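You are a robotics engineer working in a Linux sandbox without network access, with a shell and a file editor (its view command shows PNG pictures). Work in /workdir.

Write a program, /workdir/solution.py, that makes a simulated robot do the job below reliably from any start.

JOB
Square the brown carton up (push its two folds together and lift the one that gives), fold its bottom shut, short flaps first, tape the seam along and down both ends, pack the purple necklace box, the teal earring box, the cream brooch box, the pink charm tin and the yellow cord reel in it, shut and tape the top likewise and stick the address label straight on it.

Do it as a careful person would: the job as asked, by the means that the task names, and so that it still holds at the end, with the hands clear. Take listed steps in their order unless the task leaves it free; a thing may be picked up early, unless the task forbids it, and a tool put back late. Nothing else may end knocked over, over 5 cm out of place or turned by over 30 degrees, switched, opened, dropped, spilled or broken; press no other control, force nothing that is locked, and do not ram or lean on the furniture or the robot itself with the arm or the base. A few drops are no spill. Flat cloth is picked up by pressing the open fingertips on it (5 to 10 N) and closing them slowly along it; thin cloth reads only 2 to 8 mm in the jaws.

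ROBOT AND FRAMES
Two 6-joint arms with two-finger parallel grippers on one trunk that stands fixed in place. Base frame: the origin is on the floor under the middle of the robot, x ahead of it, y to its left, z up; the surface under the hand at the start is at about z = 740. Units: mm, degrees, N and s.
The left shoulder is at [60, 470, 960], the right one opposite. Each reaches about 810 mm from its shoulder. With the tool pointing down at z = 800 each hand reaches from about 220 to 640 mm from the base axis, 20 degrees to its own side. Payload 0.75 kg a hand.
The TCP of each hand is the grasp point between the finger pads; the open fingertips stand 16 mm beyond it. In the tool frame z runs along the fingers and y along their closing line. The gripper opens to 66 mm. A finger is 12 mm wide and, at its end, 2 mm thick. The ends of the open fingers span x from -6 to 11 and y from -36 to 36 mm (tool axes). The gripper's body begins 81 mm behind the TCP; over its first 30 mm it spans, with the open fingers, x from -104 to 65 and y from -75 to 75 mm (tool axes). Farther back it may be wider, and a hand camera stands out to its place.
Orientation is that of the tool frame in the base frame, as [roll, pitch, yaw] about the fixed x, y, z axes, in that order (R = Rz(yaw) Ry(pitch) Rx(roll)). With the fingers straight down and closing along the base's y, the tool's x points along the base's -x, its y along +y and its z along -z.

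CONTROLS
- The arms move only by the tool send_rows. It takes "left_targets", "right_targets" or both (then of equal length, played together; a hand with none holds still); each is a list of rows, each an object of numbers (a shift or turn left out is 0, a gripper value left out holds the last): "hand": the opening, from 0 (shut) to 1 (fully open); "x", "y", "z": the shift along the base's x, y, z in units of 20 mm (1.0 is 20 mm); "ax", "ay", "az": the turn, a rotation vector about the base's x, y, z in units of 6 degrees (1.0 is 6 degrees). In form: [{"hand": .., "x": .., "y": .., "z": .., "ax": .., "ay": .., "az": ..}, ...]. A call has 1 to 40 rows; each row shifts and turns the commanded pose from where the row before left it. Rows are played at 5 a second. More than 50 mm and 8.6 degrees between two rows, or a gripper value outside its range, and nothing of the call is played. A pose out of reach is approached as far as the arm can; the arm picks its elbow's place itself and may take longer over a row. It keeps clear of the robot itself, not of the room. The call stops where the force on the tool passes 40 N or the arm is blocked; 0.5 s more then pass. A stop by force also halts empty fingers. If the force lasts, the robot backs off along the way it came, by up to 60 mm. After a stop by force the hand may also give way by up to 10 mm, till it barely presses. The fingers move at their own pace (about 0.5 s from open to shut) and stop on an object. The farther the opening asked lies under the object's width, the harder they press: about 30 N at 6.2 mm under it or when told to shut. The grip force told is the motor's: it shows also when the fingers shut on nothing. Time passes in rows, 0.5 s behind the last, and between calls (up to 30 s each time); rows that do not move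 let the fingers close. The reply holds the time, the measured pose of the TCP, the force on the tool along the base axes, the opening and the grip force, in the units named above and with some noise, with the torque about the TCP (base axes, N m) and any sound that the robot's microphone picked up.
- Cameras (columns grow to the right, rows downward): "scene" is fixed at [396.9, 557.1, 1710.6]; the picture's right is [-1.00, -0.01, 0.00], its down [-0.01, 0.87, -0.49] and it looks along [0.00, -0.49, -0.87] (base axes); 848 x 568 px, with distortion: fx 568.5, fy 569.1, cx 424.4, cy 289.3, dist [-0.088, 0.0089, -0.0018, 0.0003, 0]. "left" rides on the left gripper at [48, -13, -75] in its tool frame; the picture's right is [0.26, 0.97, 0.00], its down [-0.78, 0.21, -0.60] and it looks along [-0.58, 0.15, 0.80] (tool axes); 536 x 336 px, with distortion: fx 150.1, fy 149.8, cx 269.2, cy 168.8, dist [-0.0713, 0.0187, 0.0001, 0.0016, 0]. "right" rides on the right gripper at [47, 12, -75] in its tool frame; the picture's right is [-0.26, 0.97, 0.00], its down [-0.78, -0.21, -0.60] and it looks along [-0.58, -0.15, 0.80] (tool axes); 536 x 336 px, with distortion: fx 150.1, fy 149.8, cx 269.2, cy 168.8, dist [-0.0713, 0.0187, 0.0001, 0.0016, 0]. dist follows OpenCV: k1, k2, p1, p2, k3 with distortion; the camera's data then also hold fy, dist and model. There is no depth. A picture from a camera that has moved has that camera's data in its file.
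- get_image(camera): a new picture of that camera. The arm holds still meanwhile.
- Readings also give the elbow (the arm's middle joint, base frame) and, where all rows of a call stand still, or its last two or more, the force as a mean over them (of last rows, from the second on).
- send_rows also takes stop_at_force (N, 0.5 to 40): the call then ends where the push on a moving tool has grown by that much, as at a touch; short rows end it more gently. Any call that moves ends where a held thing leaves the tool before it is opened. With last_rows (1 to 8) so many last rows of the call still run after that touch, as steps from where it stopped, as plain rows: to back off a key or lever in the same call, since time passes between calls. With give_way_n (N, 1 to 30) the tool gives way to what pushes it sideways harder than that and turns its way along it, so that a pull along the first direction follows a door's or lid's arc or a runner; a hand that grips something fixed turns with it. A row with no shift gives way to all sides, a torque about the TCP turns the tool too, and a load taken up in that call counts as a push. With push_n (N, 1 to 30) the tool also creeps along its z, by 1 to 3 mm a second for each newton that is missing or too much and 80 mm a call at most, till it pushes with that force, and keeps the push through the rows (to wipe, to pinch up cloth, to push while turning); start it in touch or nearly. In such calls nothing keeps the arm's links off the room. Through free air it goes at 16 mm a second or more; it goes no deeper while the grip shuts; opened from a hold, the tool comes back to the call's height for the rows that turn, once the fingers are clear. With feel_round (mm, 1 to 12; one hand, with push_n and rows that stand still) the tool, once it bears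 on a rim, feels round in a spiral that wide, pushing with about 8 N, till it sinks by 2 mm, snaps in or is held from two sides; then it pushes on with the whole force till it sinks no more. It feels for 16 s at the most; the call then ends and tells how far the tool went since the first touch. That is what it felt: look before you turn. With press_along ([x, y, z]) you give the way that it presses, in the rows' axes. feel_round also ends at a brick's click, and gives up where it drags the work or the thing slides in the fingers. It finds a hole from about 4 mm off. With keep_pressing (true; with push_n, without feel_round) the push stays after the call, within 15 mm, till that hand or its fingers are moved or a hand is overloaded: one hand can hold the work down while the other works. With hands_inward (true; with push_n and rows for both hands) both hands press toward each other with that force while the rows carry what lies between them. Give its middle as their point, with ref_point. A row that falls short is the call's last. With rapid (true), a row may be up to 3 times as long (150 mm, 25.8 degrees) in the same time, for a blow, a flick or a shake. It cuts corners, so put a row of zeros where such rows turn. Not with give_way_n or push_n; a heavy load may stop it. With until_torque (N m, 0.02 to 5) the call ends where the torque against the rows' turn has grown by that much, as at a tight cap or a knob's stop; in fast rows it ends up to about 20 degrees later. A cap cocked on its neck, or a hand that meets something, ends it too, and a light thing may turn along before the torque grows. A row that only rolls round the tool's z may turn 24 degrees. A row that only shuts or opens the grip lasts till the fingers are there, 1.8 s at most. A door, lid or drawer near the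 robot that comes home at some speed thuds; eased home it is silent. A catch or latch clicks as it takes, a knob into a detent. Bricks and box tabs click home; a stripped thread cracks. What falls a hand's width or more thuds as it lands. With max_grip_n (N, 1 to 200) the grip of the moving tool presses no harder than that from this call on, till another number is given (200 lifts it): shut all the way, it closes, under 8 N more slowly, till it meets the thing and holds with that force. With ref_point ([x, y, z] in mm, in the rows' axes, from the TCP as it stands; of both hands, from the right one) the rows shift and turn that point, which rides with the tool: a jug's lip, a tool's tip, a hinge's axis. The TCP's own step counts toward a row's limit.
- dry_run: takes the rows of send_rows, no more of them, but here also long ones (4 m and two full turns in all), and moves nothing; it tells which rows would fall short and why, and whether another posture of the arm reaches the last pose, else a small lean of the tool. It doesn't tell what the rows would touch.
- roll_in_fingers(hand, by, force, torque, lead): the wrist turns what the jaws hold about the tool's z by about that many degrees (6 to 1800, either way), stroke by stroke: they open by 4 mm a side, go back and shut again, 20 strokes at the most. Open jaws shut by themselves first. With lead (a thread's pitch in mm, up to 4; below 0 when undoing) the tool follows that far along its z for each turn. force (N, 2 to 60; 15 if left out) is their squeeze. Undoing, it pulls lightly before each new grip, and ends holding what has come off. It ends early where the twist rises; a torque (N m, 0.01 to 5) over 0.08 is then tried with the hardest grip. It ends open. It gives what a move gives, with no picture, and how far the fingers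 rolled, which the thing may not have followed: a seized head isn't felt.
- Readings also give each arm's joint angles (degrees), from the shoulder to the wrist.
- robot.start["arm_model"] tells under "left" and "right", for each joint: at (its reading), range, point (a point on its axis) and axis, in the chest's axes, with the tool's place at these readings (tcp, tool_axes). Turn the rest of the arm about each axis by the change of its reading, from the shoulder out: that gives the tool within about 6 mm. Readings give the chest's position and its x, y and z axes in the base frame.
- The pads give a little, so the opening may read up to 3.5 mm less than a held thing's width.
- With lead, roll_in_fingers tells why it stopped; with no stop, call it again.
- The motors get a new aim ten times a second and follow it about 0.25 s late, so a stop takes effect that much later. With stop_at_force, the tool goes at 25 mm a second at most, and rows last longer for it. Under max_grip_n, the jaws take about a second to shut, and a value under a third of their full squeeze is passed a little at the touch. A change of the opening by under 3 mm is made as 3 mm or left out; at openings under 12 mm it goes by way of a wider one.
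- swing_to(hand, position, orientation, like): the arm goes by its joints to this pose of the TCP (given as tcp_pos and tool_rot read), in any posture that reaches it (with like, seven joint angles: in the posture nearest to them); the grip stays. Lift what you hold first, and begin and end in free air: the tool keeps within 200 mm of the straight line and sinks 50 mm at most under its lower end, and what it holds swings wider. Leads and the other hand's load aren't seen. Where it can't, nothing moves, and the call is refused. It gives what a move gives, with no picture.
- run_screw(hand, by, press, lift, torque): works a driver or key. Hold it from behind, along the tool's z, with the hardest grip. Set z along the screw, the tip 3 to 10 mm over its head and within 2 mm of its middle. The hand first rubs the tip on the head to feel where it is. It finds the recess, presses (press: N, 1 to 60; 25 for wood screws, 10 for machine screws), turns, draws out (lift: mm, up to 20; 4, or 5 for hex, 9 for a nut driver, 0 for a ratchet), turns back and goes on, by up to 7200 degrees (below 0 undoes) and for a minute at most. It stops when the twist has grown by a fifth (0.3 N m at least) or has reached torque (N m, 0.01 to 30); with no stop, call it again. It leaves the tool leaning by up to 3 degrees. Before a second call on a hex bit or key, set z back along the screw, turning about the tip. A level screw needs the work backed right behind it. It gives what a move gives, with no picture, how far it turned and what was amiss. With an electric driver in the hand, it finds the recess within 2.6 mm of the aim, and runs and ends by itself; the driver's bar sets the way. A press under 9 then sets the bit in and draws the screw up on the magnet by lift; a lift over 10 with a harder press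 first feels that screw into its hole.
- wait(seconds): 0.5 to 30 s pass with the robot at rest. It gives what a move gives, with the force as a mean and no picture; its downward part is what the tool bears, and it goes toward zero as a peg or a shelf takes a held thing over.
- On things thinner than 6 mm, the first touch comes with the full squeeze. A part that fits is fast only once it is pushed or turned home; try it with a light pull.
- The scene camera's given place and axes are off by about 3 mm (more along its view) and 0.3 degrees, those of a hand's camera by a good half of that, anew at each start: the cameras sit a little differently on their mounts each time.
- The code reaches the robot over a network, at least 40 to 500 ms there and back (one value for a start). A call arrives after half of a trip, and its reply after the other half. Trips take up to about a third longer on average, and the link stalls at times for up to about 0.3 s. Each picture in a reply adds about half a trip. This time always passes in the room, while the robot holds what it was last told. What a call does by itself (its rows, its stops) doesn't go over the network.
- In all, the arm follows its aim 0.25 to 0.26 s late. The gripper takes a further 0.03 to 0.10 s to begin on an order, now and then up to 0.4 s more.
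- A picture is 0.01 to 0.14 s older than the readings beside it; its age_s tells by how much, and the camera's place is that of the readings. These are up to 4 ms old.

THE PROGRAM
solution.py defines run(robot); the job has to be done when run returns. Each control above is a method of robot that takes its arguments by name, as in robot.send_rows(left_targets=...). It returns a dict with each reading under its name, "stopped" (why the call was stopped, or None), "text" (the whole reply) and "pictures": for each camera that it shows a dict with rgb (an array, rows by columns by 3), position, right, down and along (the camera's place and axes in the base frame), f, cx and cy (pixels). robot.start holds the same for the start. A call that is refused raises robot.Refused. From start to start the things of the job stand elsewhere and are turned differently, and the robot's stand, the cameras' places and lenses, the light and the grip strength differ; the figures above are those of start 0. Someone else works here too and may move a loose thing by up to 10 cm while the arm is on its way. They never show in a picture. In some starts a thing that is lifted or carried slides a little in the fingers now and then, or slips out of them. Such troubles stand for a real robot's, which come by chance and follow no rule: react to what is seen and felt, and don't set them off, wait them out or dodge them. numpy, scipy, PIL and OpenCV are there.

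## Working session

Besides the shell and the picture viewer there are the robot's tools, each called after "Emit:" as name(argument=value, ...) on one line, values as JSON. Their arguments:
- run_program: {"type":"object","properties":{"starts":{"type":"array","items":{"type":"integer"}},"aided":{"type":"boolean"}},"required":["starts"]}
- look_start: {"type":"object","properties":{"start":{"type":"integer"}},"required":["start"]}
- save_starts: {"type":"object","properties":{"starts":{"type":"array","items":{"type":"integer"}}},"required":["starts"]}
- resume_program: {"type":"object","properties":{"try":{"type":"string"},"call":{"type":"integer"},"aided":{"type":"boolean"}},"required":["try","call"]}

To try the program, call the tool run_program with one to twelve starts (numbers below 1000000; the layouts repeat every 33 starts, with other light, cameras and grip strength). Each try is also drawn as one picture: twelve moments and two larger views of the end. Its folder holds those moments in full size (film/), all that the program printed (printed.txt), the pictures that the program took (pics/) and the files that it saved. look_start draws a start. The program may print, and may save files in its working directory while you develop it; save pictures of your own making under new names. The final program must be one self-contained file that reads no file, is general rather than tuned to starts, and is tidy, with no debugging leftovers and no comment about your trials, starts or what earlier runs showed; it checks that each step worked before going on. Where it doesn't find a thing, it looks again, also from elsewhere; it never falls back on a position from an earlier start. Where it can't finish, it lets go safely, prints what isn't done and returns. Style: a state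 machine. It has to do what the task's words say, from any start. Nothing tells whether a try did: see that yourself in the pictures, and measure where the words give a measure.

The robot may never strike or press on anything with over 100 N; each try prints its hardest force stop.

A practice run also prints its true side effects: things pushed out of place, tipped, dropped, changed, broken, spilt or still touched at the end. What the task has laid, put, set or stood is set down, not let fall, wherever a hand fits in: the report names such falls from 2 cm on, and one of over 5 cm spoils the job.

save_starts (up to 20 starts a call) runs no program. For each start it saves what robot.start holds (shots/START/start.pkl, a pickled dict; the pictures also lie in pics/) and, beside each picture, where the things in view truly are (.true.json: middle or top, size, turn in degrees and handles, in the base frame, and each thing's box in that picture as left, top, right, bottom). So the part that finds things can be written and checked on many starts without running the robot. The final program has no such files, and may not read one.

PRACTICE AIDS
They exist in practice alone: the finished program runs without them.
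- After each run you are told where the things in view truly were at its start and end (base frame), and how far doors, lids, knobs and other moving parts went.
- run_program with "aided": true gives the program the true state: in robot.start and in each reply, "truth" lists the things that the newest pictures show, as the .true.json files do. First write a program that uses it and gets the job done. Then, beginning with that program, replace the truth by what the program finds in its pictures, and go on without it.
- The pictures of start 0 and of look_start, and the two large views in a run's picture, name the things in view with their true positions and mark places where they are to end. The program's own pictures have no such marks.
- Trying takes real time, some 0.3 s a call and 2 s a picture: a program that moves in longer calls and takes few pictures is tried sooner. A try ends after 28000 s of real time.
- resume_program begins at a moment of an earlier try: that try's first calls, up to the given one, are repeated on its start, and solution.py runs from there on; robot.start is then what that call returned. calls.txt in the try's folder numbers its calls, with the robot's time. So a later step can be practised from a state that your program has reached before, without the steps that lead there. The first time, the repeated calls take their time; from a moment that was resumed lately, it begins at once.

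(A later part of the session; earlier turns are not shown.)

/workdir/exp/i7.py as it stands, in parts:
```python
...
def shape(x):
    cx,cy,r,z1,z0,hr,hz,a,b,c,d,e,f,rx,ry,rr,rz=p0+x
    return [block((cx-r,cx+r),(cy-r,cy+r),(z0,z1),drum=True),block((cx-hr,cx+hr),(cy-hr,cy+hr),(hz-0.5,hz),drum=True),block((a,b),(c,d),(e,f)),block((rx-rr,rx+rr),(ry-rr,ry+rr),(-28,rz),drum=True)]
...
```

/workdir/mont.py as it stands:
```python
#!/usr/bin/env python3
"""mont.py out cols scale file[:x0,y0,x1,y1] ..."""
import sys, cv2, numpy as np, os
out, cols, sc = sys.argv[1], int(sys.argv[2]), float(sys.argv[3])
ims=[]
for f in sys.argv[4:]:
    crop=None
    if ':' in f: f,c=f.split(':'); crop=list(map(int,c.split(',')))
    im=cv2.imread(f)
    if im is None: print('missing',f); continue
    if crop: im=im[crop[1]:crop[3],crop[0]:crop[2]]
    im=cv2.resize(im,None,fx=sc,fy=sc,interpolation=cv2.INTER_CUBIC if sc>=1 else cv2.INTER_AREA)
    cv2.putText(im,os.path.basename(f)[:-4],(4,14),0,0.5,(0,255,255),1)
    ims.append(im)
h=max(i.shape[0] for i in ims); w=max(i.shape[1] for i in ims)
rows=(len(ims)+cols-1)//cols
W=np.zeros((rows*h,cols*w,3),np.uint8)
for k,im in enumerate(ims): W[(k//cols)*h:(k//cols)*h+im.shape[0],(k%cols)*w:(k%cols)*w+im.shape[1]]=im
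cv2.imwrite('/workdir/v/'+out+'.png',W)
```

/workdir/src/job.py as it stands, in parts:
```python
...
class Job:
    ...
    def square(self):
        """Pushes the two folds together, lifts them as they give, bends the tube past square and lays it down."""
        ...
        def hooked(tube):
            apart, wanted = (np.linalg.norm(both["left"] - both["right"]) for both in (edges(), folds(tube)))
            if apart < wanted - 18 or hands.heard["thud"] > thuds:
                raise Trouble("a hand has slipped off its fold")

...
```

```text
The carton is not where it was.
Not done: taping the bottom, packing the necklace box, packing the earring box, packing the brooch box, packing the charm tin, packing the cord reel, taping the top, sticking the label on.

start 146: the program ran to its end; ended at 1788 s after 825 calls; force stops 0; side effects: none; picture: runs/145_start146/film.png
truly, at the start (base frame, mm): brown carton middle [425.0, 90.0, 742.0], turned -94.0 degrees; purple necklace box middle [388.0, 465.0, 765.0], turned 44.0 degrees; brown carton inside top [381.0, 93.0, 818.0], turned -94.0 degrees; teal earring box middle [427.0, 361.0, 767.0], turned 43.0 degrees; cream brooch box middle [492.0, 429.0, 766.0], turned 44.0 degrees; pink charm tin middle [500.0, 292.0, 768.0], turned 46.0 degrees; yellow cord reel middle [564.0, 360.0, 769.0], turned 46.0 degrees; address label middle [397.0, -435.0, 815.0], turned -82.0 degrees; brown carton back bottom flap middle [327.0, -54.0, 751.0], turned to 0.0 degrees (shut 90.0, open 0.0); brown carton back wall middle [416.0, -59.0, 751.0], turned to 178.0 degrees (shut 90.0, open 0.0); brown carton front bottom flap middle [337.0, 96.0, 742.0], turned to 0.0 degrees (shut 90.0, open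 0.0); brown carton back top flap middle [504.0, -65.0, 751.0], turned to 0.0 degrees (shut 90.0, open 0.0); grey project board middle [464.0, 392.0, 745.0], turned 46.0 degrees; brown carton left bottom flap middle [343.0, 131.0, 748.0], turned to 0.0 degrees (shut 90.0, open 0.0); brown carton left wall middle [428.0, 125.0, 748.0], turned to 2.0 degrees (shut 90.0, open 0.0); red tape gun middle [433.0, -245.0, 769.0], turned 0.0 degrees
truly, at the end (base frame, mm): brown carton middle [320.0, -118.0, 792.0], turned 145.0 degrees; address label middle [383.0, -31.0, 845.0], turned 56.0 degrees; brown carton front top flap middle [342.0, -86.0, 843.0], turned to 90.2 degrees (shut 90.0, open 0.0); brown carton left top flap middle [421.0, -97.0, 836.0], turned to 94.9 degrees (shut 90.0, open 0.0); brown carton back top flap middle [381.0, -20.0, 843.0], turned to 90.4 degrees (shut 90.0, open 0.0); brown carton right top flap middle [302.0, -10.0, 836.0], turned to 95.4 degrees (shut 90.0, open 0.0); red tape gun middle [436.0, -241.0, 769.0], turned -1.0 degrees; brown carton right wall middle [270.0, 11.0, 792.0], turned to 87.5 degrees (shut 90.0, open 0.0); label feeder middle [423.0, -432.0, 777.0], turned -82.0 degrees; brown carton back wall middle [403.0, 12.0, 792.0], turned to 92.5 degrees (shut 90.0, open 0.0); grey project board middle [464.0, 392.0, 745.0], turned 46.0 degrees
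truly, parts that move: brown carton back bottom flap turns from 90 (shut) to 0 (open) degrees: 0 at the start, 0 to 90.5 on the way, 90.3 at the end; brown carton back wall turns from 90 (shut) to 0 (open) degrees: 178 at the start, 45 to 178 on the way, 92.5 at the end; brown carton front bottom flap turns from 90 (shut) to 0 (open) degrees: 0 at the start, 0 to 90.4 on the way, 90 at the end; brown carton back top flap turns from 90 (shut) to 0 (open) degrees: 0 at the start, -117.2 to 90.5 on the way, 90.4 at the end; brown carton left bottom flap turns from 90 (shut) to 0 (open) degrees: 0 at the start, -0.4 to 159.6 on the way, 89.7 at the end; brown carton left wall turns from 90 (shut) to 0 (open) degrees: 2 at the start, 2 to 135 on the way, 87.5 at the end; brown carton left top flap turns from 90 (shut) to 0 (open) degrees: 0 at the start, 0 to 159 on the way, 94.9 at the end; brown carton front top flap turns from 90 (shut) to 0 (open) degrees: 0 at the start, -115 to 90.4 on the way, 90.2 at the end
take_goods: the jaws have missed, and read 0 mm
The carton is packed, taped and labelled.

start 147: the program ran to its end; ended at 1517 s after 774 calls; force stops 0; side effects: none; picture: runs/145_start147/film.png
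truly, at the start (base frame, mm): brown carton middle [389.0, 63.0, 742.0], turned -83.0 degrees; purple necklace box middle [600.0, 318.0, 765.0], turned -107.0 degrees; brown carton inside top [345.0, 58.0, 818.0], turned -83.0 degrees; teal earring box middle [516.0, 389.0, 767.0], turned -108.0 degrees; cream brooch box middle [492.0, 298.0, 766.0], turned -107.0 degrees; pink charm tin middle [419.0, 414.0, 768.0], turned -105.0 degrees; yellow cord reel middle [395.0, 323.0, 769.0], turned -105.0 degrees; address label middle [405.0, -442.0, 815.0], turned -76.0 degrees; brown carton back bottom flap middle [320.0, -97.0, 751.0], turned to 0.0 degrees (shut 90.0, open 0.0); brown carton back wall middle [408.0, -86.0, 751.0], turned to 178.0 degrees (shut 90.0, open 0.0); brown carton front bottom flap middle [301.0, 52.0, 742.0], turned to 0.0 degrees (shut 90.0, open 0.0); brown carton left bottom flap middle [301.0, 87.0, 748.0], turned to 0.0 degrees (shut 90.0, open 0.0); brown carton left wall middle [385.0, 98.0, 748.0], turned to 2.0 degrees (shut 90.0, open 0.0); brown carton back top flap middle [496.0, -75.0, 751.0], turned to 0.0 degrees (shut 90.0, open 0.0); grey project board middle [499.0, 344.0, 745.0], turned -105.0 degrees; brown carton front top flap middle [477.0, 74.0, 742.0], turned to 0.0 degrees (shut 90.0, open 0.0)
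truly, at the end (base frame, mm): brown carton middle [326.0, -123.0, 792.0], turned 147.0 degrees; address label middle [386.0, -34.0, 845.0], turned 57.0 degrees; brown carton front top flap middle [347.0, -91.0, 843.0], turned to 90.2 degrees (shut 90.0, open 0.0); brown carton left top flap middle [426.0, -98.0, 836.0], turned to 94.7 degrees (shut 90.0, open 0.0); brown carton back top flap middle [384.0, -23.0, 843.0], turned to 90.4 degrees (shut 90.0, open 0.0); brown carton right top flap middle [304.0, -15.0, 836.0], turned to 94.8 degrees (shut 90.0, open 0.0); label feeder middle [430.0, -436.0, 777.0], turned -76.0 degrees; brown carton right wall middle [272.0, 5.0, 792.0], turned to 87.5 degrees (shut 90.0, open 0.0); brown carton back wall middle [405.0, 9.0, 792.0], turned to 92.5 degrees (shut 90.0, open 0.0); red tape gun middle [508.0, -257.0, 769.0], turned -6.0 degrees; grey project board middle [499.0, 344.0, 745.0], turned -105.0 degrees
truly, parts that move: brown carton back bottom flap turns from 90 (shut) to 0 (open) degrees: 0 at the start, -0.3 to 90.6 on the way, 90.3 at the end; brown carton back wall turns from 90 (shut) to 0 (open) degrees: 178 at the start, 45 to 178 on the way, 92.5 at the end; brown carton front bottom flap turns from 90 (shut) to 0 (open) degrees: 0 at the start, -0.5 to 90.5 on the way, 90 at the end; brown carton left bottom flap turns from 90 (shut) to 0 (open) degrees: 0 at the start, -0.5 to 159.5 on the way, 89.7 at the end; brown carton left wall turns from 90 (shut) to 0 (open) degrees: 2 at the start, 2 to 135 on the way, 87.5 at the end; brown carton back top flap turns from 90 (shut) to 0 (open) degrees: 0 at the start, -117.4 to 90.5 on the way, 90.4 at the end; brown carton front top flap turns from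 90 (shut) to 0 (open) degrees: 0 at the start, -116.2 to 90.4 on the way, 90.2 at the end; brown carton left top flap turns from 90 (shut) to 0 (open) degrees: 0 at the start, 0 to 158.8 on the way, 94.7 at the end
The carton is packed, taped and labelled.

start 148: the program ran to its end; ended at 1635 s after 880 calls; force stops 0; side effects: none; picture: runs/145_start148/film.png
truly, at the start (base frame, mm): brown carton middle [462.0, 26.0, 742.0], turned -91.0 degrees; purple necklace box middle [679.0, 273.0, 765.0], turned -123.0 degrees; brown carton inside top [418.0, 28.0, 818.0], turned -91.0 degrees; teal earring box middle [616.0, 365.0, 767.0], turned -123.0 degrees; cream brooch box middle [569.0, 284.0, 766.0], turned -123.0 degrees; pink charm tin middle [530.0, 415.0, 768.0], turned -120.0 degrees; yellow cord reel middle [483.0, 334.0, 769.0], turned -120.0 degrees; address label middle [335.0, -466.0, 815.0], turned -108.0 degrees; brown carton back bottom flap middle [370.0, -121.0, 751.0], turned to 0.0 degrees (shut 90.0, open 0.0); brown carton front bottom flap middle [373.0, 29.0, 742.0], turned to 0.0 degrees (shut 90.0, open 0.0); brown carton back wall middle [458.0, -123.0, 751.0], turned to 178.0 degrees (shut 90.0, open 0.0); brown carton left bottom flap middle [378.0, 64.0, 748.0], turned to 0.0 degrees (shut 90.0, open 0.0); brown carton left wall middle [463.0, 62.0, 748.0], turned to 2.0 degrees (shut 90.0, open 0.0); brown carton back top flap middle [547.0, -126.0, 751.0], turned to 0.0 degrees (shut 90.0, open 0.0); brown carton front top flap middle [551.0, 24.0, 742.0], turned to 0.0 degrees (shut 90.0, open 0.0); brown carton left top flap middle [548.0, 59.0, 748.0], turned to 0.0 degrees (shut 90.0, open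 0.0)
truly, at the end (base frame, mm): brown carton middle [314.0, -116.0, 792.0], turned 147.0 degrees; address label middle [375.0, -29.0, 845.0], turned 58.0 degrees; brown carton front top flap middle [335.0, -84.0, 843.0], turned to 90.2 degrees (shut 90.0, open 0.0); brown carton left top flap middle [415.0, -92.0, 836.0], turned to 94.8 degrees (shut 90.0, open 0.0); brown carton back top flap middle [372.0, -16.0, 843.0], turned to 90.4 degrees (shut 90.0, open 0.0); brown carton right top flap middle [293.0, -9.0, 836.0], turned to 94.7 degrees (shut 90.0, open 0.0); brown carton left wall middle [448.0, -111.0, 792.0], turned to 87.5 degrees (shut 90.0, open 0.0); red tape gun middle [470.0, -304.0, 769.0], turned 0.0 degrees; brown carton right wall middle [260.0, 11.0, 792.0], turned to 87.5 degrees (shut 90.0, open 0.0); brown carton back wall middle [393.0, 16.0, 792.0], turned to 92.5 degrees (shut 90.0, open 0.0); label feeder middle [360.0, -474.0, 777.0], turned -108.0 degrees; brown carton back bottom flap middle [372.0, -16.0, 742.0], turned to 90.0 degrees (shut 90.0, open 0.0)
truly, parts that move: brown carton back bottom flap turns from 90 (shut) to 0 (open) degrees: 0 at the start, -1.5 to 90.6 on the way, 90 at the end; brown carton front bottom flap turns from 90 (shut) to 0 (open) degrees: 0 at the start, -1.9 to 90.4 on the way, 90 at the end; brown carton back wall turns from 90 (shut) to 0 (open) degrees: 178 at the start, 45 to 178 on the way, 92.5 at the end; brown carton left bottom flap turns from 90 (shut) to 0 (open) degrees: 0 at the start, 0 to 158.9 on the way, 89.7 at the end; brown carton left wall turns from 90 (shut) to 0 (open) degrees: 2 at the start, 2 to 135 on the way, 87.5 at the end; brown carton back top flap turns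 from 90 (shut) to 0 (open) degrees: 0 at the start, -118.1 to 90.4 on the way, 90.4 at the end; brown carton front top flap turns from 90 (shut) to 0 (open) degrees: 0 at the start, -118.5 to 90.4 on the way, 90.2 at the end; brown carton left top flap turns from 90 (shut) to 0 (open) degrees: 0 at the start, 0 to 158.8 on the way, 94.8 at the end
shift_goods: the left hand cannot reach [331. 271. 777.]
shift_goods: the left hand cannot reach [331. 271. 782.]
shift_goods: the left hand cannot reach [331. 271. 788.]
shift_goods: the left hand cannot reach [331. 271. 788.]
shift_goods: the left hand cannot reach [331. 270. 788.]
The carton is packed, taped and labelled.
```

```bash
cd /workdir
ls runs/145_start144/film runs/145_start145/film; cat runs/145_start145/calls.txt | sed -n '55,135p' | awk '{printf "%s:%s:%s  ", $1,$2,substr($4,1,4)} END{print ""}'; ls runs/145_start145/pics/*.png | xargs -n1 basename | tr '\n' ' '
```

```text
runs/145_start144/film:
00_0s.png
01_58s.png
02_120s.png
03_167s.png
04_280s.png
05_387s.png
06_518s.png
07_578s.png
08_639s.png
09_697s.png
10_763s.png
11_824s.png

runs/145_start145/film:
00_0s.png
01_26s.png
02_68s.png
03_119s.png
04_145s.png
05_202s.png
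06_276s.png
07_358s.png
08_425s.png
09_503s.png
10_603s.png
11_606s.png
55:136.8:send  56:138.1:send  57:139.5:send  58:141.0:send  59:143.4:send  60:144.5:wait  61:144.7:get_  62:145.0:get_  63:145.3:get_  64:148.2:send  65:149.4:wait  66:149.6:get_  67:149.8:get_  68:150.1:get_  69:152.1:send  70:153.2:send  71:154.3:send  72:155.5:send  73:156.6:send  74:157.7:send  75:158.8:send  76:160.0:send  77:161.5:send  78:163.0:send  79:164.5:send  80:166.0:send  81:167.7:send  82:169.4:send  83:171.1:send  84:172.8:send  85:174.4:send  86:175.7:send  87:177.0:send  88:178.3:send  89:179.8:send  90:181.8:send  91:183.9:send  92:188.8:send  93:195.5:send  94:202.1:send  95:203.9:send  96:207.7:send  97:210.0:send  98:211.1:wait  99:211.3:get_  100:211.6:get_  101:211.8:get_  102:243.2:send  103:244.4:wait  104:244.5:get_  105:244.8:get_  106:245.1:get_  107:276.5:send  108:277.7:wait  109:277.9:get_  110:278.2:get_  111:278.4:get_  112:309.7:wait  113:309.8:get_  114:310.1:get_  115:310.4:get_  116:312.7:send  117:314.4:send  118:315.8:send  119:317.7:send  120:319.6:send  121:321.5:send  122:323.4:send  123:324.6:wait  124:324.7:get_  125:325.0:get_  126:325.3:get_  127:356.6:send  128:357.8:wait  129:358.0:get_  130:358.3:get_  131:358.5:get_  132:389.9:send  133:391.1:wait  134:391.2:get_  135:391.6:get_  
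000_left.png 000_right.png 000_scene.png 004_left.png 005_right.png 009_left.png 010_right.png 014_left.png 015_right.png 016_scene.png 020_left.png 021_right.png 025_left.png 026_right.png 030_left.png 031_right.png 035_left.png 036_right.png 040_left.png 041_right.png 042_scene.png 046_left.png 047_right.png 051_left.png 052_right.png 056_scene.png 057_left.png 058_right.png 061_scene.png 062_left.png 063_right.png 074_scene.png 075_left.png 076_right.png 079_scene.png 080_left.png 081_right.png 117_scene.png 118_left.png 119_right.png 123_scene.png 124_left.png 125_right.png 129_scene.png 130_left.png 131_right.png 134_scene.png 135_left.png 136_right.png 145_scene.png 146_left.png 147_right.png 151_scene.png 152_left.png 153_right.png 157_scene.png 158_left.png 159_right.png 163_scene.png 164_left.png 165_right.png 168_scene.png 169_left.png 170_right.png 179_scene.png 180_left.png 181_right.png 185_scene.png 186_left.png 187_right.png 191_scene.png 192_left.png 193_right.png 197_scene.png 198_left.png 199_right.png 202_scene.png 203_left.png 204_right.png 
```

View /workdir/runs/145_start145/film.png

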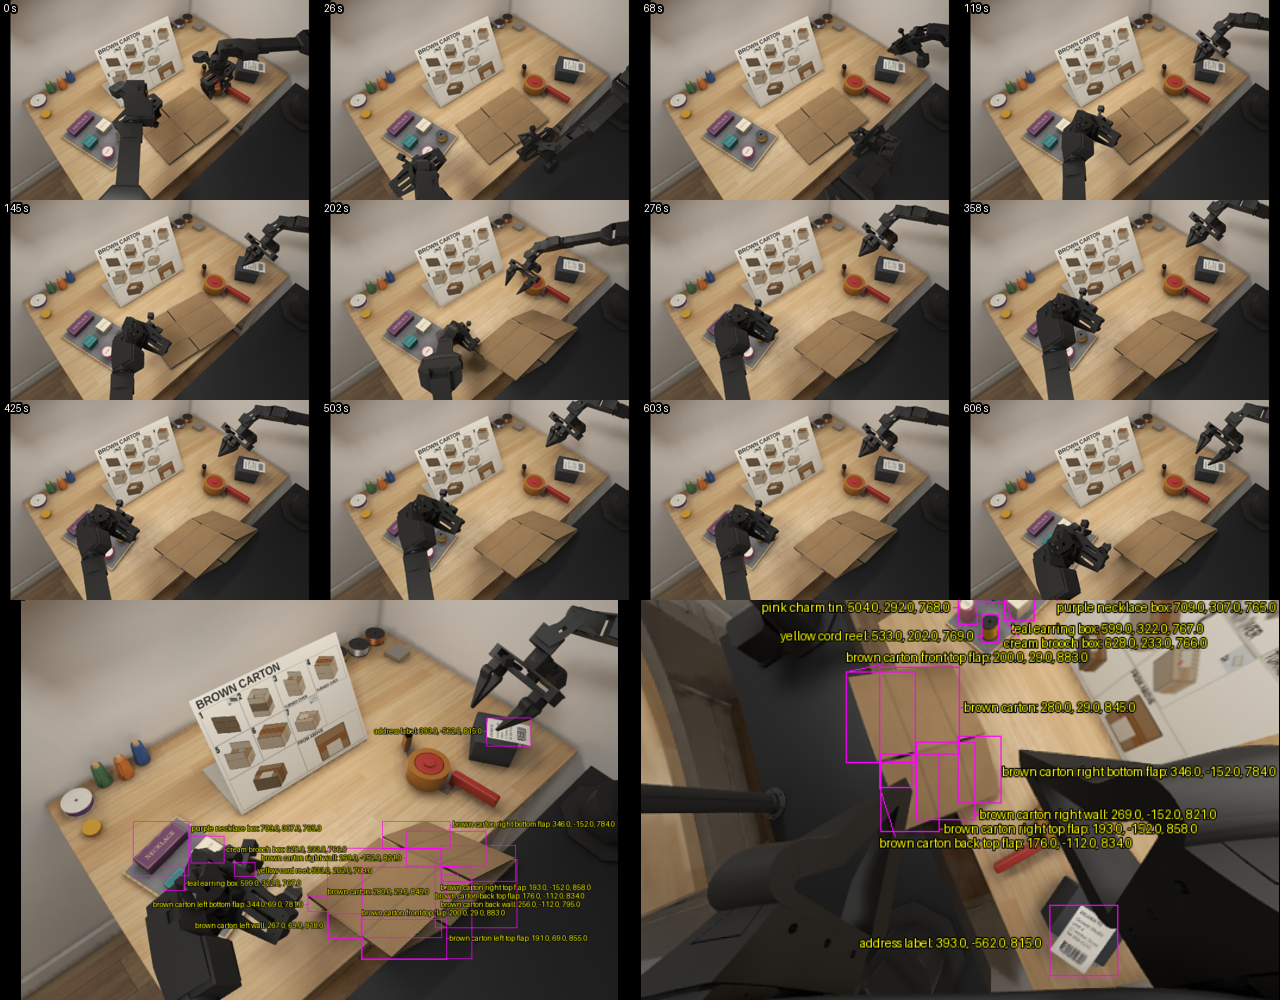

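View /workdir/runs/145_start144/film.png

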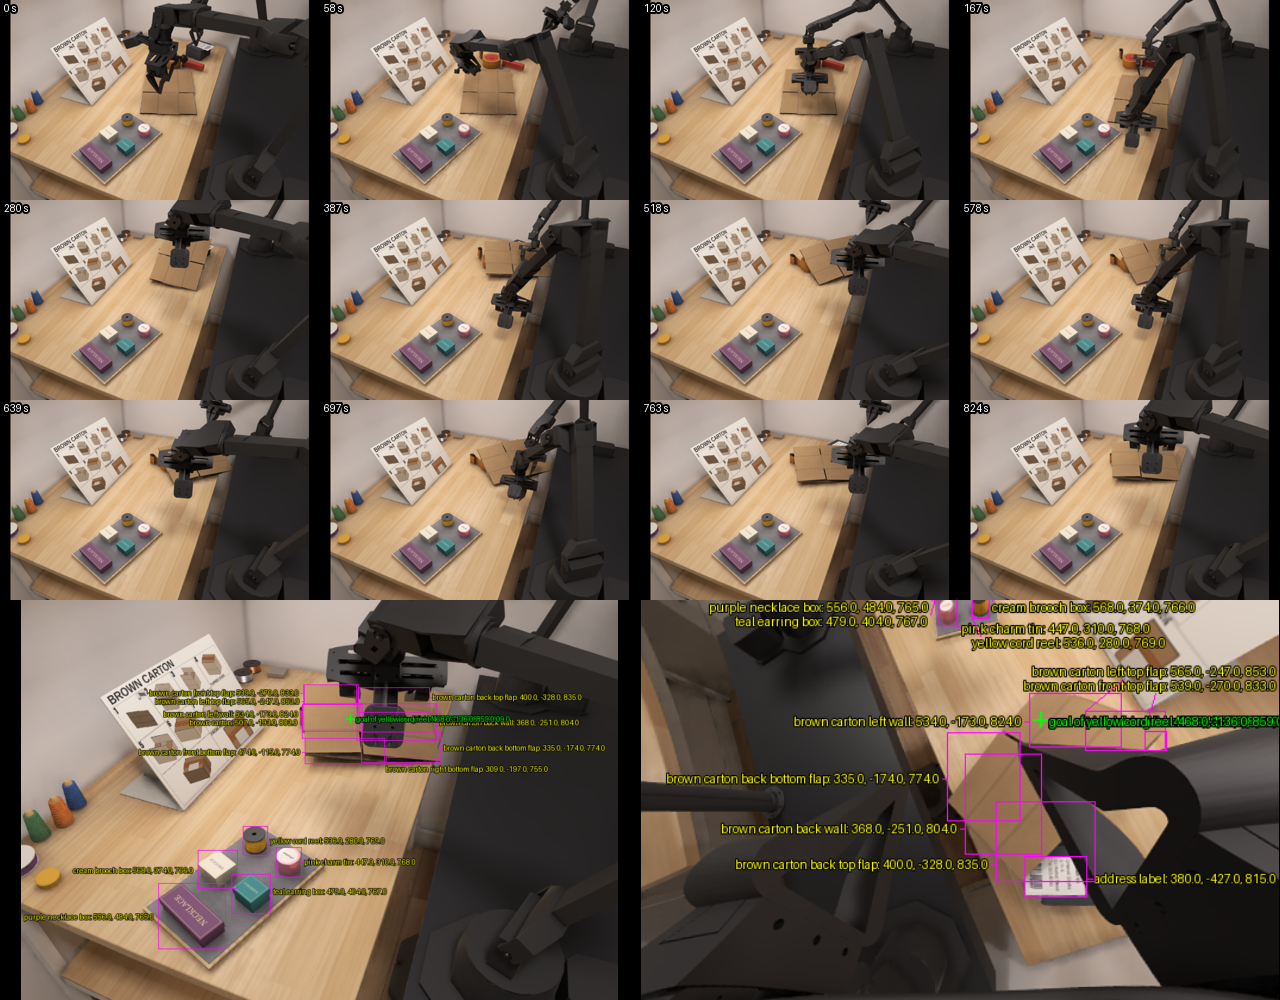

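```bash
cd /workdir; cat > exp/peek.txt <<'E'
import cv2, numpy as np
def run(robot):
    s=robot.start
    print({k:np.round(s[k],1).tolist() for k in s if k.endswith(('tcp_pos','tool_rot','_force')) and 'gripper' not in k})
    ims=[robot.get_image(camera=c)['pictures'][c]['rgb'] for c in ('scene','left','right')]
    ims[0]=cv2.resize(ims[0],(round(ims[0].shape[1]*336/ims[0].shape[0]),336))
    cv2.imwrite('peek.png',np.hstack(ims)[...,::-1])
E
cp exp/peek.txt solution.py; sed -n 1,75p src/ways.py; grep -n "def lying" -A22 src/bodies.py
```

```text
from room import *

# ---------------------------------------------------------------- ways of the hands

EDGE = vec(9, 0, 16)            # the edge of the fingertips that hooks under a fold
PINCH = vec(-34, 0, 0)          # where the label is held
SCOOP = 50.0                    # how far open the jaws come at the label
UPSIDE_DOWN, UPRIGHT = TABLE + HEIGHT / 2 + FLAP - 1, TABLE + HEIGHT / 2 + CARD / 2


def level(v):
    return unit(np.asarray(v) * [1, 1, 0])


def fingertips(p, R):
    return place(TIP, p, R)


def backed(T, by):
    return T @ pose(-Z * by)


def lying(crease, along, corner, roll):
    """The open tube on the crease between its front and right walls, with the front wall raised by roll."""
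    x = along * cosd(roll) + Z * sind(roll)
    R = np.column_stack([x, np.cross(np.cross(along, Z), x), np.cross(along, Z)])
    return Carton(pose(crease + R @ (vec(LENGTH - WIDTH * cosd(corner), WIDTH * sind(corner), 0) / 2), R), corner)


def even_roll(corner):
    """The roll at which both folds of a lying tube are level."""
    return math.degrees(math.atan2(WIDTH * sind(corner), LENGTH + WIDTH * cosd(corner)))


def folds(carton):
    half = vec(LENGTH + WIDTH * cosd(carton.corner), -WIDTH * sind(carton.corner), 0) / 2
    return {side: apply(carton.T, half * SIDE[side]) for side in SIDE}


def hooks(carton, leans, slack, heights=None):
    """Both hands with their fingertips under the folds of a lying tube."""
    along = np.cross(Z, level(carton.T[:3, 2]))
    out = {}
    for (side, p), lean in zip(folds(carton).items(), leans):
        way = along * SIDE[side]
        p = p + way * slack / 2
        p[2] = p[2] if heights is None else heights[side]
        out[side] = place(EDGE, p, aim(leaning(way, lean), x=-way))
    return out


def standing(place, seam, up):
    """The pose of the carton that stands on the table with one end up and its seam at this heading."""
    return pose((*place[:2], UPRIGHT if up == TOP else UPSIDE_DOWN), rot(Z, seam) @ np.diag([1, up, up]))


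def seam_frame(carton):
    """The middle of the standing carton's upper face, with x along the seam and away from the robot."""
    x = level(carton.T[:3, 0]) * (1 if carton.T[0, 0] > 0 else -1)
    return pose(carton.T[:3, 3] + Z * (HEIGHT + CARD) / 2, rot(Z, heading(x)))


def upper(carton):
    return TOP if carton.T[2, 2] > 0 else BOTTOM


def on_flap(carton, wall, angle, radius, R, out=3.0, aside=0.0):
    """Fingertips on the outer face of an upper flap that stands at this angle."""
    return fingertips(apply(carton.flap(upper(carton), wall, angle), (aside, out, radius)), R)


def tumble(carton, goal):
    """The carton on its way to a goal, a little above the table, and at last set down."""
    path = [carton.copy(blend(carton.T, goal, s)) for s in [*np.linspace(0, 1, 7), 1]]
    lows = [min(box.frame(300)[:, 2].min() for box in step.boxes()) for step in path]
```

Emit:
resume_program(try="145_start145", call=91)

```text
start 145: the program ran to its end; ended at 185 s after 3 calls; force stops 0; side effects: order carton is still touched; order carton right is still touched; order carton back is still touched; order carton left is still touched; picture: runs/146_start145/film.png
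truly, at the start (base frame, mm): brown carton middle [424.0, 11.0, 742.0], turned -93.0 degrees; purple necklace box middle [709.0, 307.0, 765.0], turned -75.0 degrees; brown carton inside top [380.0, 13.0, 818.0], turned -93.0 degrees; teal earring box middle [599.0, 322.0, 767.0], turned -75.0 degrees; cream brooch box middle [628.0, 233.0, 766.0], turned -75.0 degrees; pink charm tin middle [504.0, 292.0, 768.0], turned -72.0 degrees; yellow cord reel middle [533.0, 202.0, 769.0], turned -72.0 degrees; address label middle [393.0, -562.0, 815.0], turned -56.0 degrees; brown carton back bottom flap middle [328.0, -135.0, 751.0], turned to 0.0 degrees (shut 90.0, open 0.0); brown carton back wall middle [417.0, -139.0, 751.0], turned to 178.0 degrees (shut 90.0, open 0.0); brown carton front bottom flap middle [336.0, 15.0, 742.0], turned to 0.0 degrees (shut 90.0, open 0.0); brown carton back top flap middle [505.0, -144.0, 751.0], turned to 0.0 degrees (shut 90.0, open 0.0); brown carton left bottom flap middle [341.0, 50.0, 748.0], turned to 0.0 degrees (shut 90.0, open 0.0); brown carton left wall middle [426.0, 46.0, 748.0], turned to 2.0 degrees (shut 90.0, open 0.0); red tape gun middle [431.0, -346.0, 769.0], turned 8.0 degrees; brown carton front top flap middle [513.0, 6.0, 742.0], turned to 0.0 degrees (shut 90.0, open 0.0)
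truly, at the end (base frame, mm): brown carton middle [383.0, -38.0, 861.0], turned -98.0 degrees; purple necklace box middle [709.0, 307.0, 765.0], turned -75.0 degrees; teal earring box middle [599.0, 322.0, 767.0], turned -75.0 degrees; cream brooch box middle [628.0, 233.0, 766.0], turned -75.0 degrees; pink charm tin middle [504.0, 292.0, 768.0], turned -72.0 degrees; yellow cord reel middle [533.0, 202.0, 769.0], turned -72.0 degrees; address label middle [393.0, -562.0, 815.0], turned -56.0 degrees; brown carton right wall middle [362.0, -184.0, 904.0], turned to 71.9 degrees (shut 90.0, open 0.0); brown carton right top flap middle [446.0, -196.0, 904.0], turned to 0.2 degrees (shut 90.0, open 0.0); brown carton left wall middle [393.0, 32.0, 952.0], turned to 71.9 degrees (shut 90.0, open 0.0); brown carton right bottom flap middle [278.0, -172.0, 903.0], turned to -0.0 degrees (shut 90.0, open 0.0); brown carton left top flap middle [477.0, 20.0, 952.0], turned to 0.0 degrees (shut 90.0, open 0.0); brown carton left bottom flap middle [308.0, 44.0, 952.0], turned to 0.0 degrees (shut 90.0, open 0.0); brown carton back wall middle [371.0, -113.0, 994.0], turned to 108.1 degrees (shut 90.0, open 0.0); brown carton front top flap middle [471.0, -51.0, 861.0], turned to 0.3 degrees (shut 90.0, open 0.0); brown carton back top flap middle [459.0, -126.0, 995.0], turned to 0.0 degrees (shut 90.0, open 0.0)
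truly, parts that move: brown carton back bottom flap turns from 90 (shut) to 0 (open) degrees: 0 at the start, 0 to 0 on the way, 0 at the end; brown carton back wall turns from 90 (shut) to 0 (open) degrees: 178 at the start, 101.5 to 178 on the way, 108.1 at the end; brown carton front bottom flap turns from 90 (shut) to 0 (open) degrees: 0 at the start, 0 to 0 on the way, 0 at the end; brown carton back top flap turns from 90 (shut) to 0 (open) degrees: 0 at the start, 0 to 0 on the way, 0 at the end; brown carton left bottom flap turns from 90 (shut) to 0 (open) degrees: 0 at the start, 0 to 0 on the way, 0 at the end; brown carton left wall turns from 90 (shut) to 0 (open) degrees: 2 at the start, 2 to 78.5 on the way, 71.9 at the end; brown carton front top flap turns from 90 (shut) to 0 (open) degrees: 0 at the start, 0 to 0.3 on the way, 0.3 at the end; brown carton left top flap turns from 90 (shut) to 0 (open) degrees: 0 at the start, 0 to 0 on the way, 0 at the end
{'left_tcp_pos': [402.2, 83.3, 888.3], 'left_tool_rot': [179.4, -47.2, -99.7], 'left_force': [6.3, 3.5, -6.2], 'right_tcp_pos': [358.2, -194.3, 881.1], 'right_tool_rot': [178.3, -43.2, 83.2], 'right_force': [-1.7, -7.8, -7.6]}
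```

```bash
cd /workdir; ls runs/146_start145 runs/146_start145/film; python3 mont.py m 2 1 runs/146_start145/film/$(ls runs/146_start145/film | tail -1) runs/146_start145/pics/$(ls runs/146_start145/pics | grep scene.png | tail -1)
```

```text
runs/146_start145:
calls.txt
film
film.png
peek.png
pics
printed.txt
solution.py

runs/146_start145/film:
00_0s.png
01_17s.png
02_34s.png
03_41s.png
04_59s.png
05_77s.png
06_117s.png
07_132s.png
08_148s.png
09_157s.png
10_176s.png
11_185s.png
```

View /workdir/runs/146_start145/peek.png

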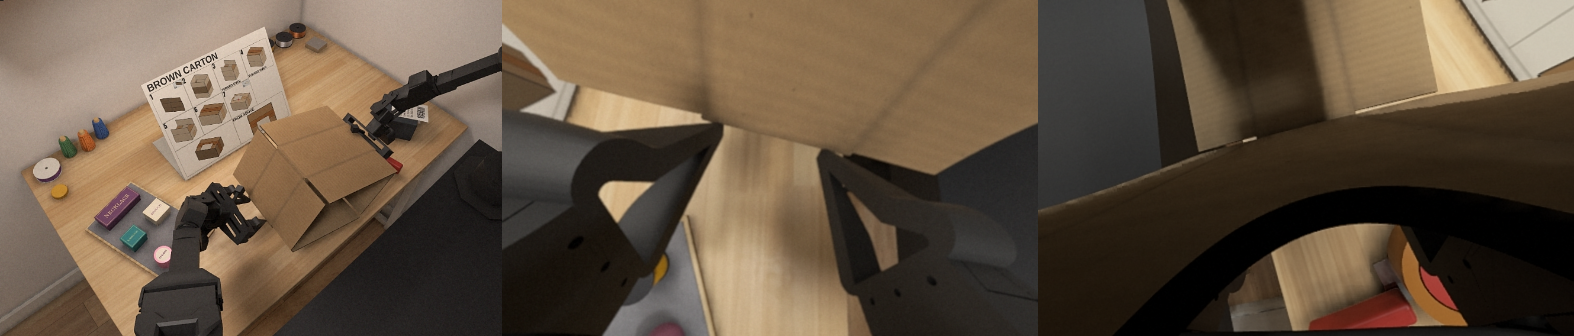

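```bash
cd /workdir
for r in 143_start122 143_start121 143_start113; do echo $r; awk '/ square$/{f=1} f{print} /stand_up/{exit}' runs/$r/log.txt | cut -c1-170 | head -34; done; grep -n 'height = table' old/*.py old/*/job.py | cut -c1-200; for d in runs/{104,107,108,118,119,143}_*; do n=$(grep -c " square$" $d/log.txt); [ $n -gt 1 ] && echo -n "$(basename $d):$n "; done
```

```text
143_start122
[67] t=145 square
    [81] {l:456.9,161.2,744.8 r:388.7,-218.4,750.8} [22, 12]
    [82] {l:456.9,161.2,744.8 r:388.4,-214.9,745.9} [22, 14]
    [83] {l:456.9,161.2,744.8 r:389.7,-210.5,747.3} [22, 14]
    [84] {l:456.9,161.2,744.8 r:391.2,-206.7,747.9} [22, 14]
    [85] {l:458.2,160.4,745.4 r:391.0,-203.8,747.8} [25, 18]
    [88] pinched {l:744.8 r:745.9} {l:450.0,159.7,746.0 r:380.8,-202.9,760.2} [25, 19]
    [105] c=422,13,751 yaw=81 th=6 fl=0,0,0,0 off=115/9 0.22+ ERR -0,3,3 0 th 2 fl -0,0,0,0
[106] t=241 make_room
    [106] room -5.7 11.2 400.0,-10.0 80.0
    [106] slide 22.5
    [122] c=400,-10,748 yaw=81 th=4 fl=0,0,0,0 off=3/1 0.23 
[123] t=266 make_room
[124] t=266 square
    [138] {l:430.4,183.4,744.4 r:368.3,-198.4,750.0} [30, 11]
    [139] {l:430.4,183.3,744.4 r:366.4,-195.5,746.3} [30, 13]
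    [140] {l:430.5,183.3,744.4 r:369.1,-191.7,747.4} [30, 14]
    [141] {l:430.5,183.3,744.4 r:368.8,-187.8,747.6} [29, 14]
    [142] {l:431.6,180.2,744.9 r:367.9,-182.9,748.7} [29, 17]
    [145] pinched {l:744.4 r:746.2} {l:426.5,179.6,745.3 r:361.5,-182.0,762.3} [24, 17]
    [162] c=442,-55,776 yaw=87 th=25 fl=0,0,0,0 off=53/3 0.23+ ERR 1,-0,-0 180 th -0 fl -0,0,0,-1
[163] t=365 make_room
[164] t=366 square
    [169] c=441,-56,776 yaw=87 th=26 fl=0,0,0,0 off=2/0 0.25 ERR -1,-1,-0 180 th 0 fl -0,-1,0,-1
    [177] {l:452.1,130.9,744.5 r:433.6,-238.5,805.7} [27, 14]
    [178] {l:452.2,130.9,744.5 r:433.7,-234.3,806.1} [27, 14]
    [179] {l:452.2,130.9,744.5 r:434.3,-231.2,805.0} [27, 15]
    [180] {l:452.2,130.9,744.5 r:434.7,-227.0,805.0} [27, 15]
    [181] {l:452.2,130.8,744.4 r:433.9,-224.3,805.2} [38, 10]
    [181] pinched {l:744.5 r:744.5} {l:452.2,130.8,744.4 r:433.9,-224.3,805.2} [38, 10]
    [196] c=506,-57,778 yaw=101 th=27 fl=0,0,0,0 off=55/11 0.22+ 
[197] t=454 make_room
[198] t=455 square
    [212] {l:470.4,127.6,744.5 r:540.6,-235.5,808.0} [29, 9]
143_start121
[50] t=115 square
    [63] {l:450.3,194.0,744.6 r:326.6,-172.2,747.4} [16, 6]
    [64] {l:450.3,194.0,744.6 r:326.7,-169.7,745.3} [15, 17]
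    [65] {l:450.3,194.0,744.6 r:328.4,-165.3,745.1} [17, 13]
    [66] {l:450.3,194.0,744.6 r:328.7,-161.0,745.9} [16, 13]
    [67] {l:450.3,192.8,744.8 r:329.4,-155.7,748.3} [17, 11]
    [70] pinched {l:744.4 r:745.4} {l:442.1,190.9,745.0 r:321.0,-156.5,758.4} [27, 15]
    [87] c=468,-34,818 yaw=90 th=88 fl=0,0,0,0 off=3/0 0.23 
[88] t=182 stand_up
143_start113
[67] t=141 square
    [80] {l:413.2,221.6,746.2 r:352.4,-157.8,748.3} [26, 12]
    [81] {l:413.2,221.6,746.2 r:351.0,-155.8,744.1} [25, 16]
    [82] {l:413.2,221.6,746.2 r:352.0,-151.2,744.4} [26, 13]
    [83] {l:413.2,221.6,746.2 r:353.5,-146.8,744.4} [26, 14]
    [84] {l:414.4,220.0,746.5 r:350.9,-143.9,744.9} [28, 19]
    [87] pinched {l:746.2 r:744.0} {l:407.8,219.3,747.3 r:344.1,-143.9,758.5} [26, 17]
    [104] c=451,-37,818 yaw=90 th=87 fl=0,0,0,0 off=1/0 0.21 
[105] t=208 stand_up
old/solution_116.py:1857:        height = table["right"] + max(2.5, rise["right"] - 3)
old/solution_120.py:1877:        height = table["right"] + max(1.5, rise["right"] - 3)
old/solution_144.py:1892:        height = table["right"] + max(1.5, rise["right"] - 3)
old/src_093/job.py:322:        height = table["right"] + max(2.5, rise["right"] - 3)
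old/src_104/job.py:327:        height = table["right"] + max(2.5, rise["right"] - 3)
old/src_116/job.py:340:        height = table["right"] + max(2.5, rise["right"] - 3)
old/src_119/job.py:346:        height = table["right"] + max(2.5, rise["right"] - 3)
old/src_138/job.py:347:        height = table["right"] + max(1.5, rise["right"] - 3)
old/src_144/job.py:349:        height = table["right"] + max(1.5, rise["right"] - 3)
104_start13:2 108_start37:2 118_start70:7 119_start88:2 119_start92:3 143_start122:4 
```

```bash
cd /workdir; for r in 118_start70 119_start88 119_start92; do echo $r; awk '/ square$/{f=1} f{print} /stand_up/{exit}' runs/$r/log.txt | grep -vE "^ +\[[0-9]+\] \{l" | cut -c1-150 | head -14; done; sed -n 1,110p src/bodies.py
```

```text
118_start70
[67] t=159 square
square: a hand has come down on something
[80] t=175 recover
    [89] c=387,-89,746 yaw=100 th=2 fl=0,0,0,0 off=1/0 0.28 
    [94] c=386,-90,746 yaw=100 th=2 fl=0,0,0,0 off=1/0 0.23 ERR -2,-3,-0 0 th -0 fl 0,0,0,0
[95] t=194 make_room
[96] t=194 square
    [116] pinched {l:748.5 r:742.7} {l:341.3,84.8,754.1 r:400.1,-251.4,761.2} [14, 14]
square: a hand has slipped off its fold
[117] t=224 recover
    [126] c=368,-60,746 yaw=95 th=2 fl=0,0,0,0 off=36/5 0.26+ 
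    [131] c=366,-61,746 yaw=94 th=2 fl=0,0,0,0 off=2/1 0.21 
[132] t=247 make_room
[133] t=248 square
119_start88
[50] t=116 square
    [70] pinched {l:744.3 r:745.6} {l:426.5,169.0,744.9 r:321.9,-147.1,769.4} [18, 10]
square: a hand has slipped off its fold
[71] t=142 recover
    [80] c=377,-10,747 yaw=68 th=3 fl=0,0,0,0 off=22/3 0.21+ 
    [85] c=376,-10,748 yaw=68 th=3 fl=0,0,0,0 off=1/0 0.21 
[86] t=163 make_room
    [86] room 2.3 11.8 380.0,-10.0 80.0
    [86] slide 9.9
    [102] c=380,-9,747 yaw=80 th=3 fl=0,0,0,0 off=1/0 0.23 
[103] t=187 make_room
[104] t=188 square
    [124] pinched {l:744.6 r:745.2} {l:409.3,179.6,745.3 r:338.1,-181.6,760.0} [23, 18]
    [141] c=471,-36,818 yaw=90 th=88 fl=0,0,0,0 off=1/0 0.21 
119_start92
[67] t=147 square
    [87] pinched {l:744.4 r:746.2} {l:390.7,140.4,745.1 r:335.7,-187.0,770.8} [15, 17]
square: a hand has slipped off its fold
[88] t=174 recover
    [97] c=377,-45,747 yaw=76 th=3 fl=0,0,0,0 off=16/3 0.25+ 
    [102] c=376,-44,747 yaw=76 th=3 fl=0,0,0,0 off=2/0 0.28 
[103] t=195 make_room
    [103] room 2.7 14.1 380.0,-30.0 80.0
    [103] slide 19.8
    [119] c=381,-30,747 yaw=81 th=3 fl=0,0,0,0 off=1/1 0.27 
[120] t=220 make_room
[121] t=221 square
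    [142] pinched {l:744.5 r:745.8} {l:386.1,141.8,744.9 r:342.2,-189.6,769.8} [18, 17]
square: a hand has slipped off its fold
from geom import *

# ---------------------------------------------------------------- shapes

TABLE = 740.0
CARD, LENGTH, WIDTH, HEIGHT, FLAP = 3.5, 220.0, 150.0, 101.0, 76.5
WALLS = ("front", "left", "back", "right")
SHORT, LONG = ("left", "right"), ("front", "back")
BOTTOM, TOP = -1, 1
OPEN = 66.0
TIP = vec(0, 0, 16)


@functools.lru_cache(None)
def unit_edges(counts, drum):
    """For a box of half size one: points on its edges, the way each edge runs, and the normals of the faces that meet there."""
    marks = [(2 * np.arange(count) + 1) / max(count, 1) - 1 for count in counts]
    if drum:
        rows = [(out + Z * z, np.cross(Z, out), out, Z * z) for a in np.linspace(0, 360, 3 * counts[0], endpoint=False)
                for out in [rot(Z, a) @ X] for z in (1, -1)]
        rows += [(rot(Z, a) @ X + Z * z, Z, rot(Z, a - 4) @ X, rot(Z, a + 4) @ X) for a in range(0, 360, 8) for z in marks[2]]
    else:
        rows = [(way * s + u * a + v * b, way, u * a, v * b) for k in range(3) for way, u, v in [np.roll(np.eye(3), -k, 0)]
                for s in marks[k] for a in (1, -1) for b in (1, -1)]
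    return np.array(rows).reshape(-1, 4, 3)


class Box:
    """A block, or a drum round its z axis: its middle and axes, and its size."""

    def __init__(self, T, size, name="", drum=False):
        self.T, self.half, self.name, self.drum = T, np.asarray(size, float) / 2, name, drum

    def moved(self, T, name=None):
        return Box(T @ self.T, 2 * self.half, self.name if name is None else name, self.drum)

    def distance(self, P):
        local = (P - self.T[:3, 3]) @ self.T[:3, :3]
        if self.drum:
            d = np.stack([np.hypot(local[..., 0], local[..., 1]), np.abs(local[..., 2])], -1) - self.half[1:]
        else:
            d = np.abs(local) - self.half
        return np.sqrt((np.maximum(d, 0) ** 2).sum(-1)) + np.minimum(d.max(-1), 0)

    def frame(self, step=12.0):
        """Points along its edges."""
        if self.drum:
            a = np.linspace(0, 2 * np.pi, math.ceil(2 * np.pi * self.half[0] / step), endpoint=False)
            P = np.vstack([np.column_stack([np.cos(a), np.sin(a), np.full(len(a), z)]) for z in (-1, 0, 1)]) * self.half
        else:
            axes = [np.linspace(-h, h, math.ceil(2 * h / step) + 1) for h in self.half]
            P = np.stack(np.meshgrid(*axes), -1).reshape(-1, 3)
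            P = P[(np.abs(P) > self.half - 1e-6).sum(1) >= 2]
        return apply(self.T, P)

    def hides(self, eye, P, shrink=0.3):
        """Which points lie behind it or in it, as seen from somewhere."""
        half = np.maximum(self.half - shrink, 0.01)
        origin = (eye - self.T[:3, 3]) @ self.T[:3, :3]
        ways = (P - eye) @ self.T[:3, :3] + 1e-9
        enter, leave = np.sort([(-half - origin) / ways, (half - origin) / ways], axis=0)
        if self.drum:
            square = (ways[:, :2] ** 2).sum(1)
            middle = -(ways[:, :2] @ origin[:2]) / square
            chord = np.sqrt(np.maximum(middle ** 2 - (origin[:2] @ origin[:2] - half[0] ** 2) / square, 0))
            enter[:, 0], leave[:, 0] = middle - chord, middle + chord
        return np.maximum(enter.max(1), 0) < np.minimum(leave.min(1), 1)


def block(x, y, z, T=np.eye(4), name="", drum=False):
    """A box between limits along the axes of a frame."""
    limits = np.array([x, y, z], float)
    return Box(T @ pose(limits.mean(1)), limits[:, 1] - limits[:, 0], name, drum)


def beam(a, b, width):
    return Box(pose((a + b) / 2, aim(b - a, x=vec(0.1, 0.2, 1))), (width, width, np.linalg.norm(b - a)), drum=True)


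class Thing:
    """A rigid thing: its pose, and its parts in its own frame."""

    def __init__(self, name, T, parts=None):
        self.name, self.T, self.parts = name, T, parts or SHAPES[name]

    def boxes(self, T=None):
        return [part.moved(self.T if T is None else T, self.name) for part in self.parts]


ROLLER, ROLLER_RADIUS = vec(141.5, -50, 0), 11.5
SHAPES = {
    "necklace box": [Box(np.eye(4), (125, 50, 28))],
    "earring box": [Box(np.eye(4), (52, 46, 32))],
    "brooch box": [Box(np.eye(4), (56, 50, 30))],
    "charm tin": [Box(np.eye(4), (48, 48, 35), drum=True)],
    "cord reel": [Box(np.eye(4), (46, 46, 36), drum=True)],
    "board": [Box(np.eye(4), (190, 300, 11))],
    "gun": [block((-152, -23), (-27.5, -6.5), (-14, 14)), block((-17, 90), (-44.5, 62.5), (-24, 24), drum=True),
            block((129.8, 153.2), (-62.2, -38.8), (-27, 26), drum=True), block((-1.5, 74.5), (-29, 47), (24, 24.6), drum=True),
            block((85, 140), (-52, -22), (-29, 25)), block((-40, 90), (-30, 26), (-29, -25))],
    "feeder": [block((-33, 85), (-60, 60), (-75, -1))],
    "label": [Box(np.eye(4), (114, 76, 0.2))],
    "easel": [block((0, 297), (-210, 210), (-4, 0), pose(R=rot(Y, -62))), block((20, 200), (-205, 205), (0, 30))],
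    "table": [block((0, 800), (-600, 600), (-30, 0))],
    "side wall": [block((-700, 800), (-900, -610), (-140, 1000))],
    "odds and ends": [block((555, 800), (-600, 600), (0, 110))],
}
GOODS = tuple(SHAPES)[:5]
```

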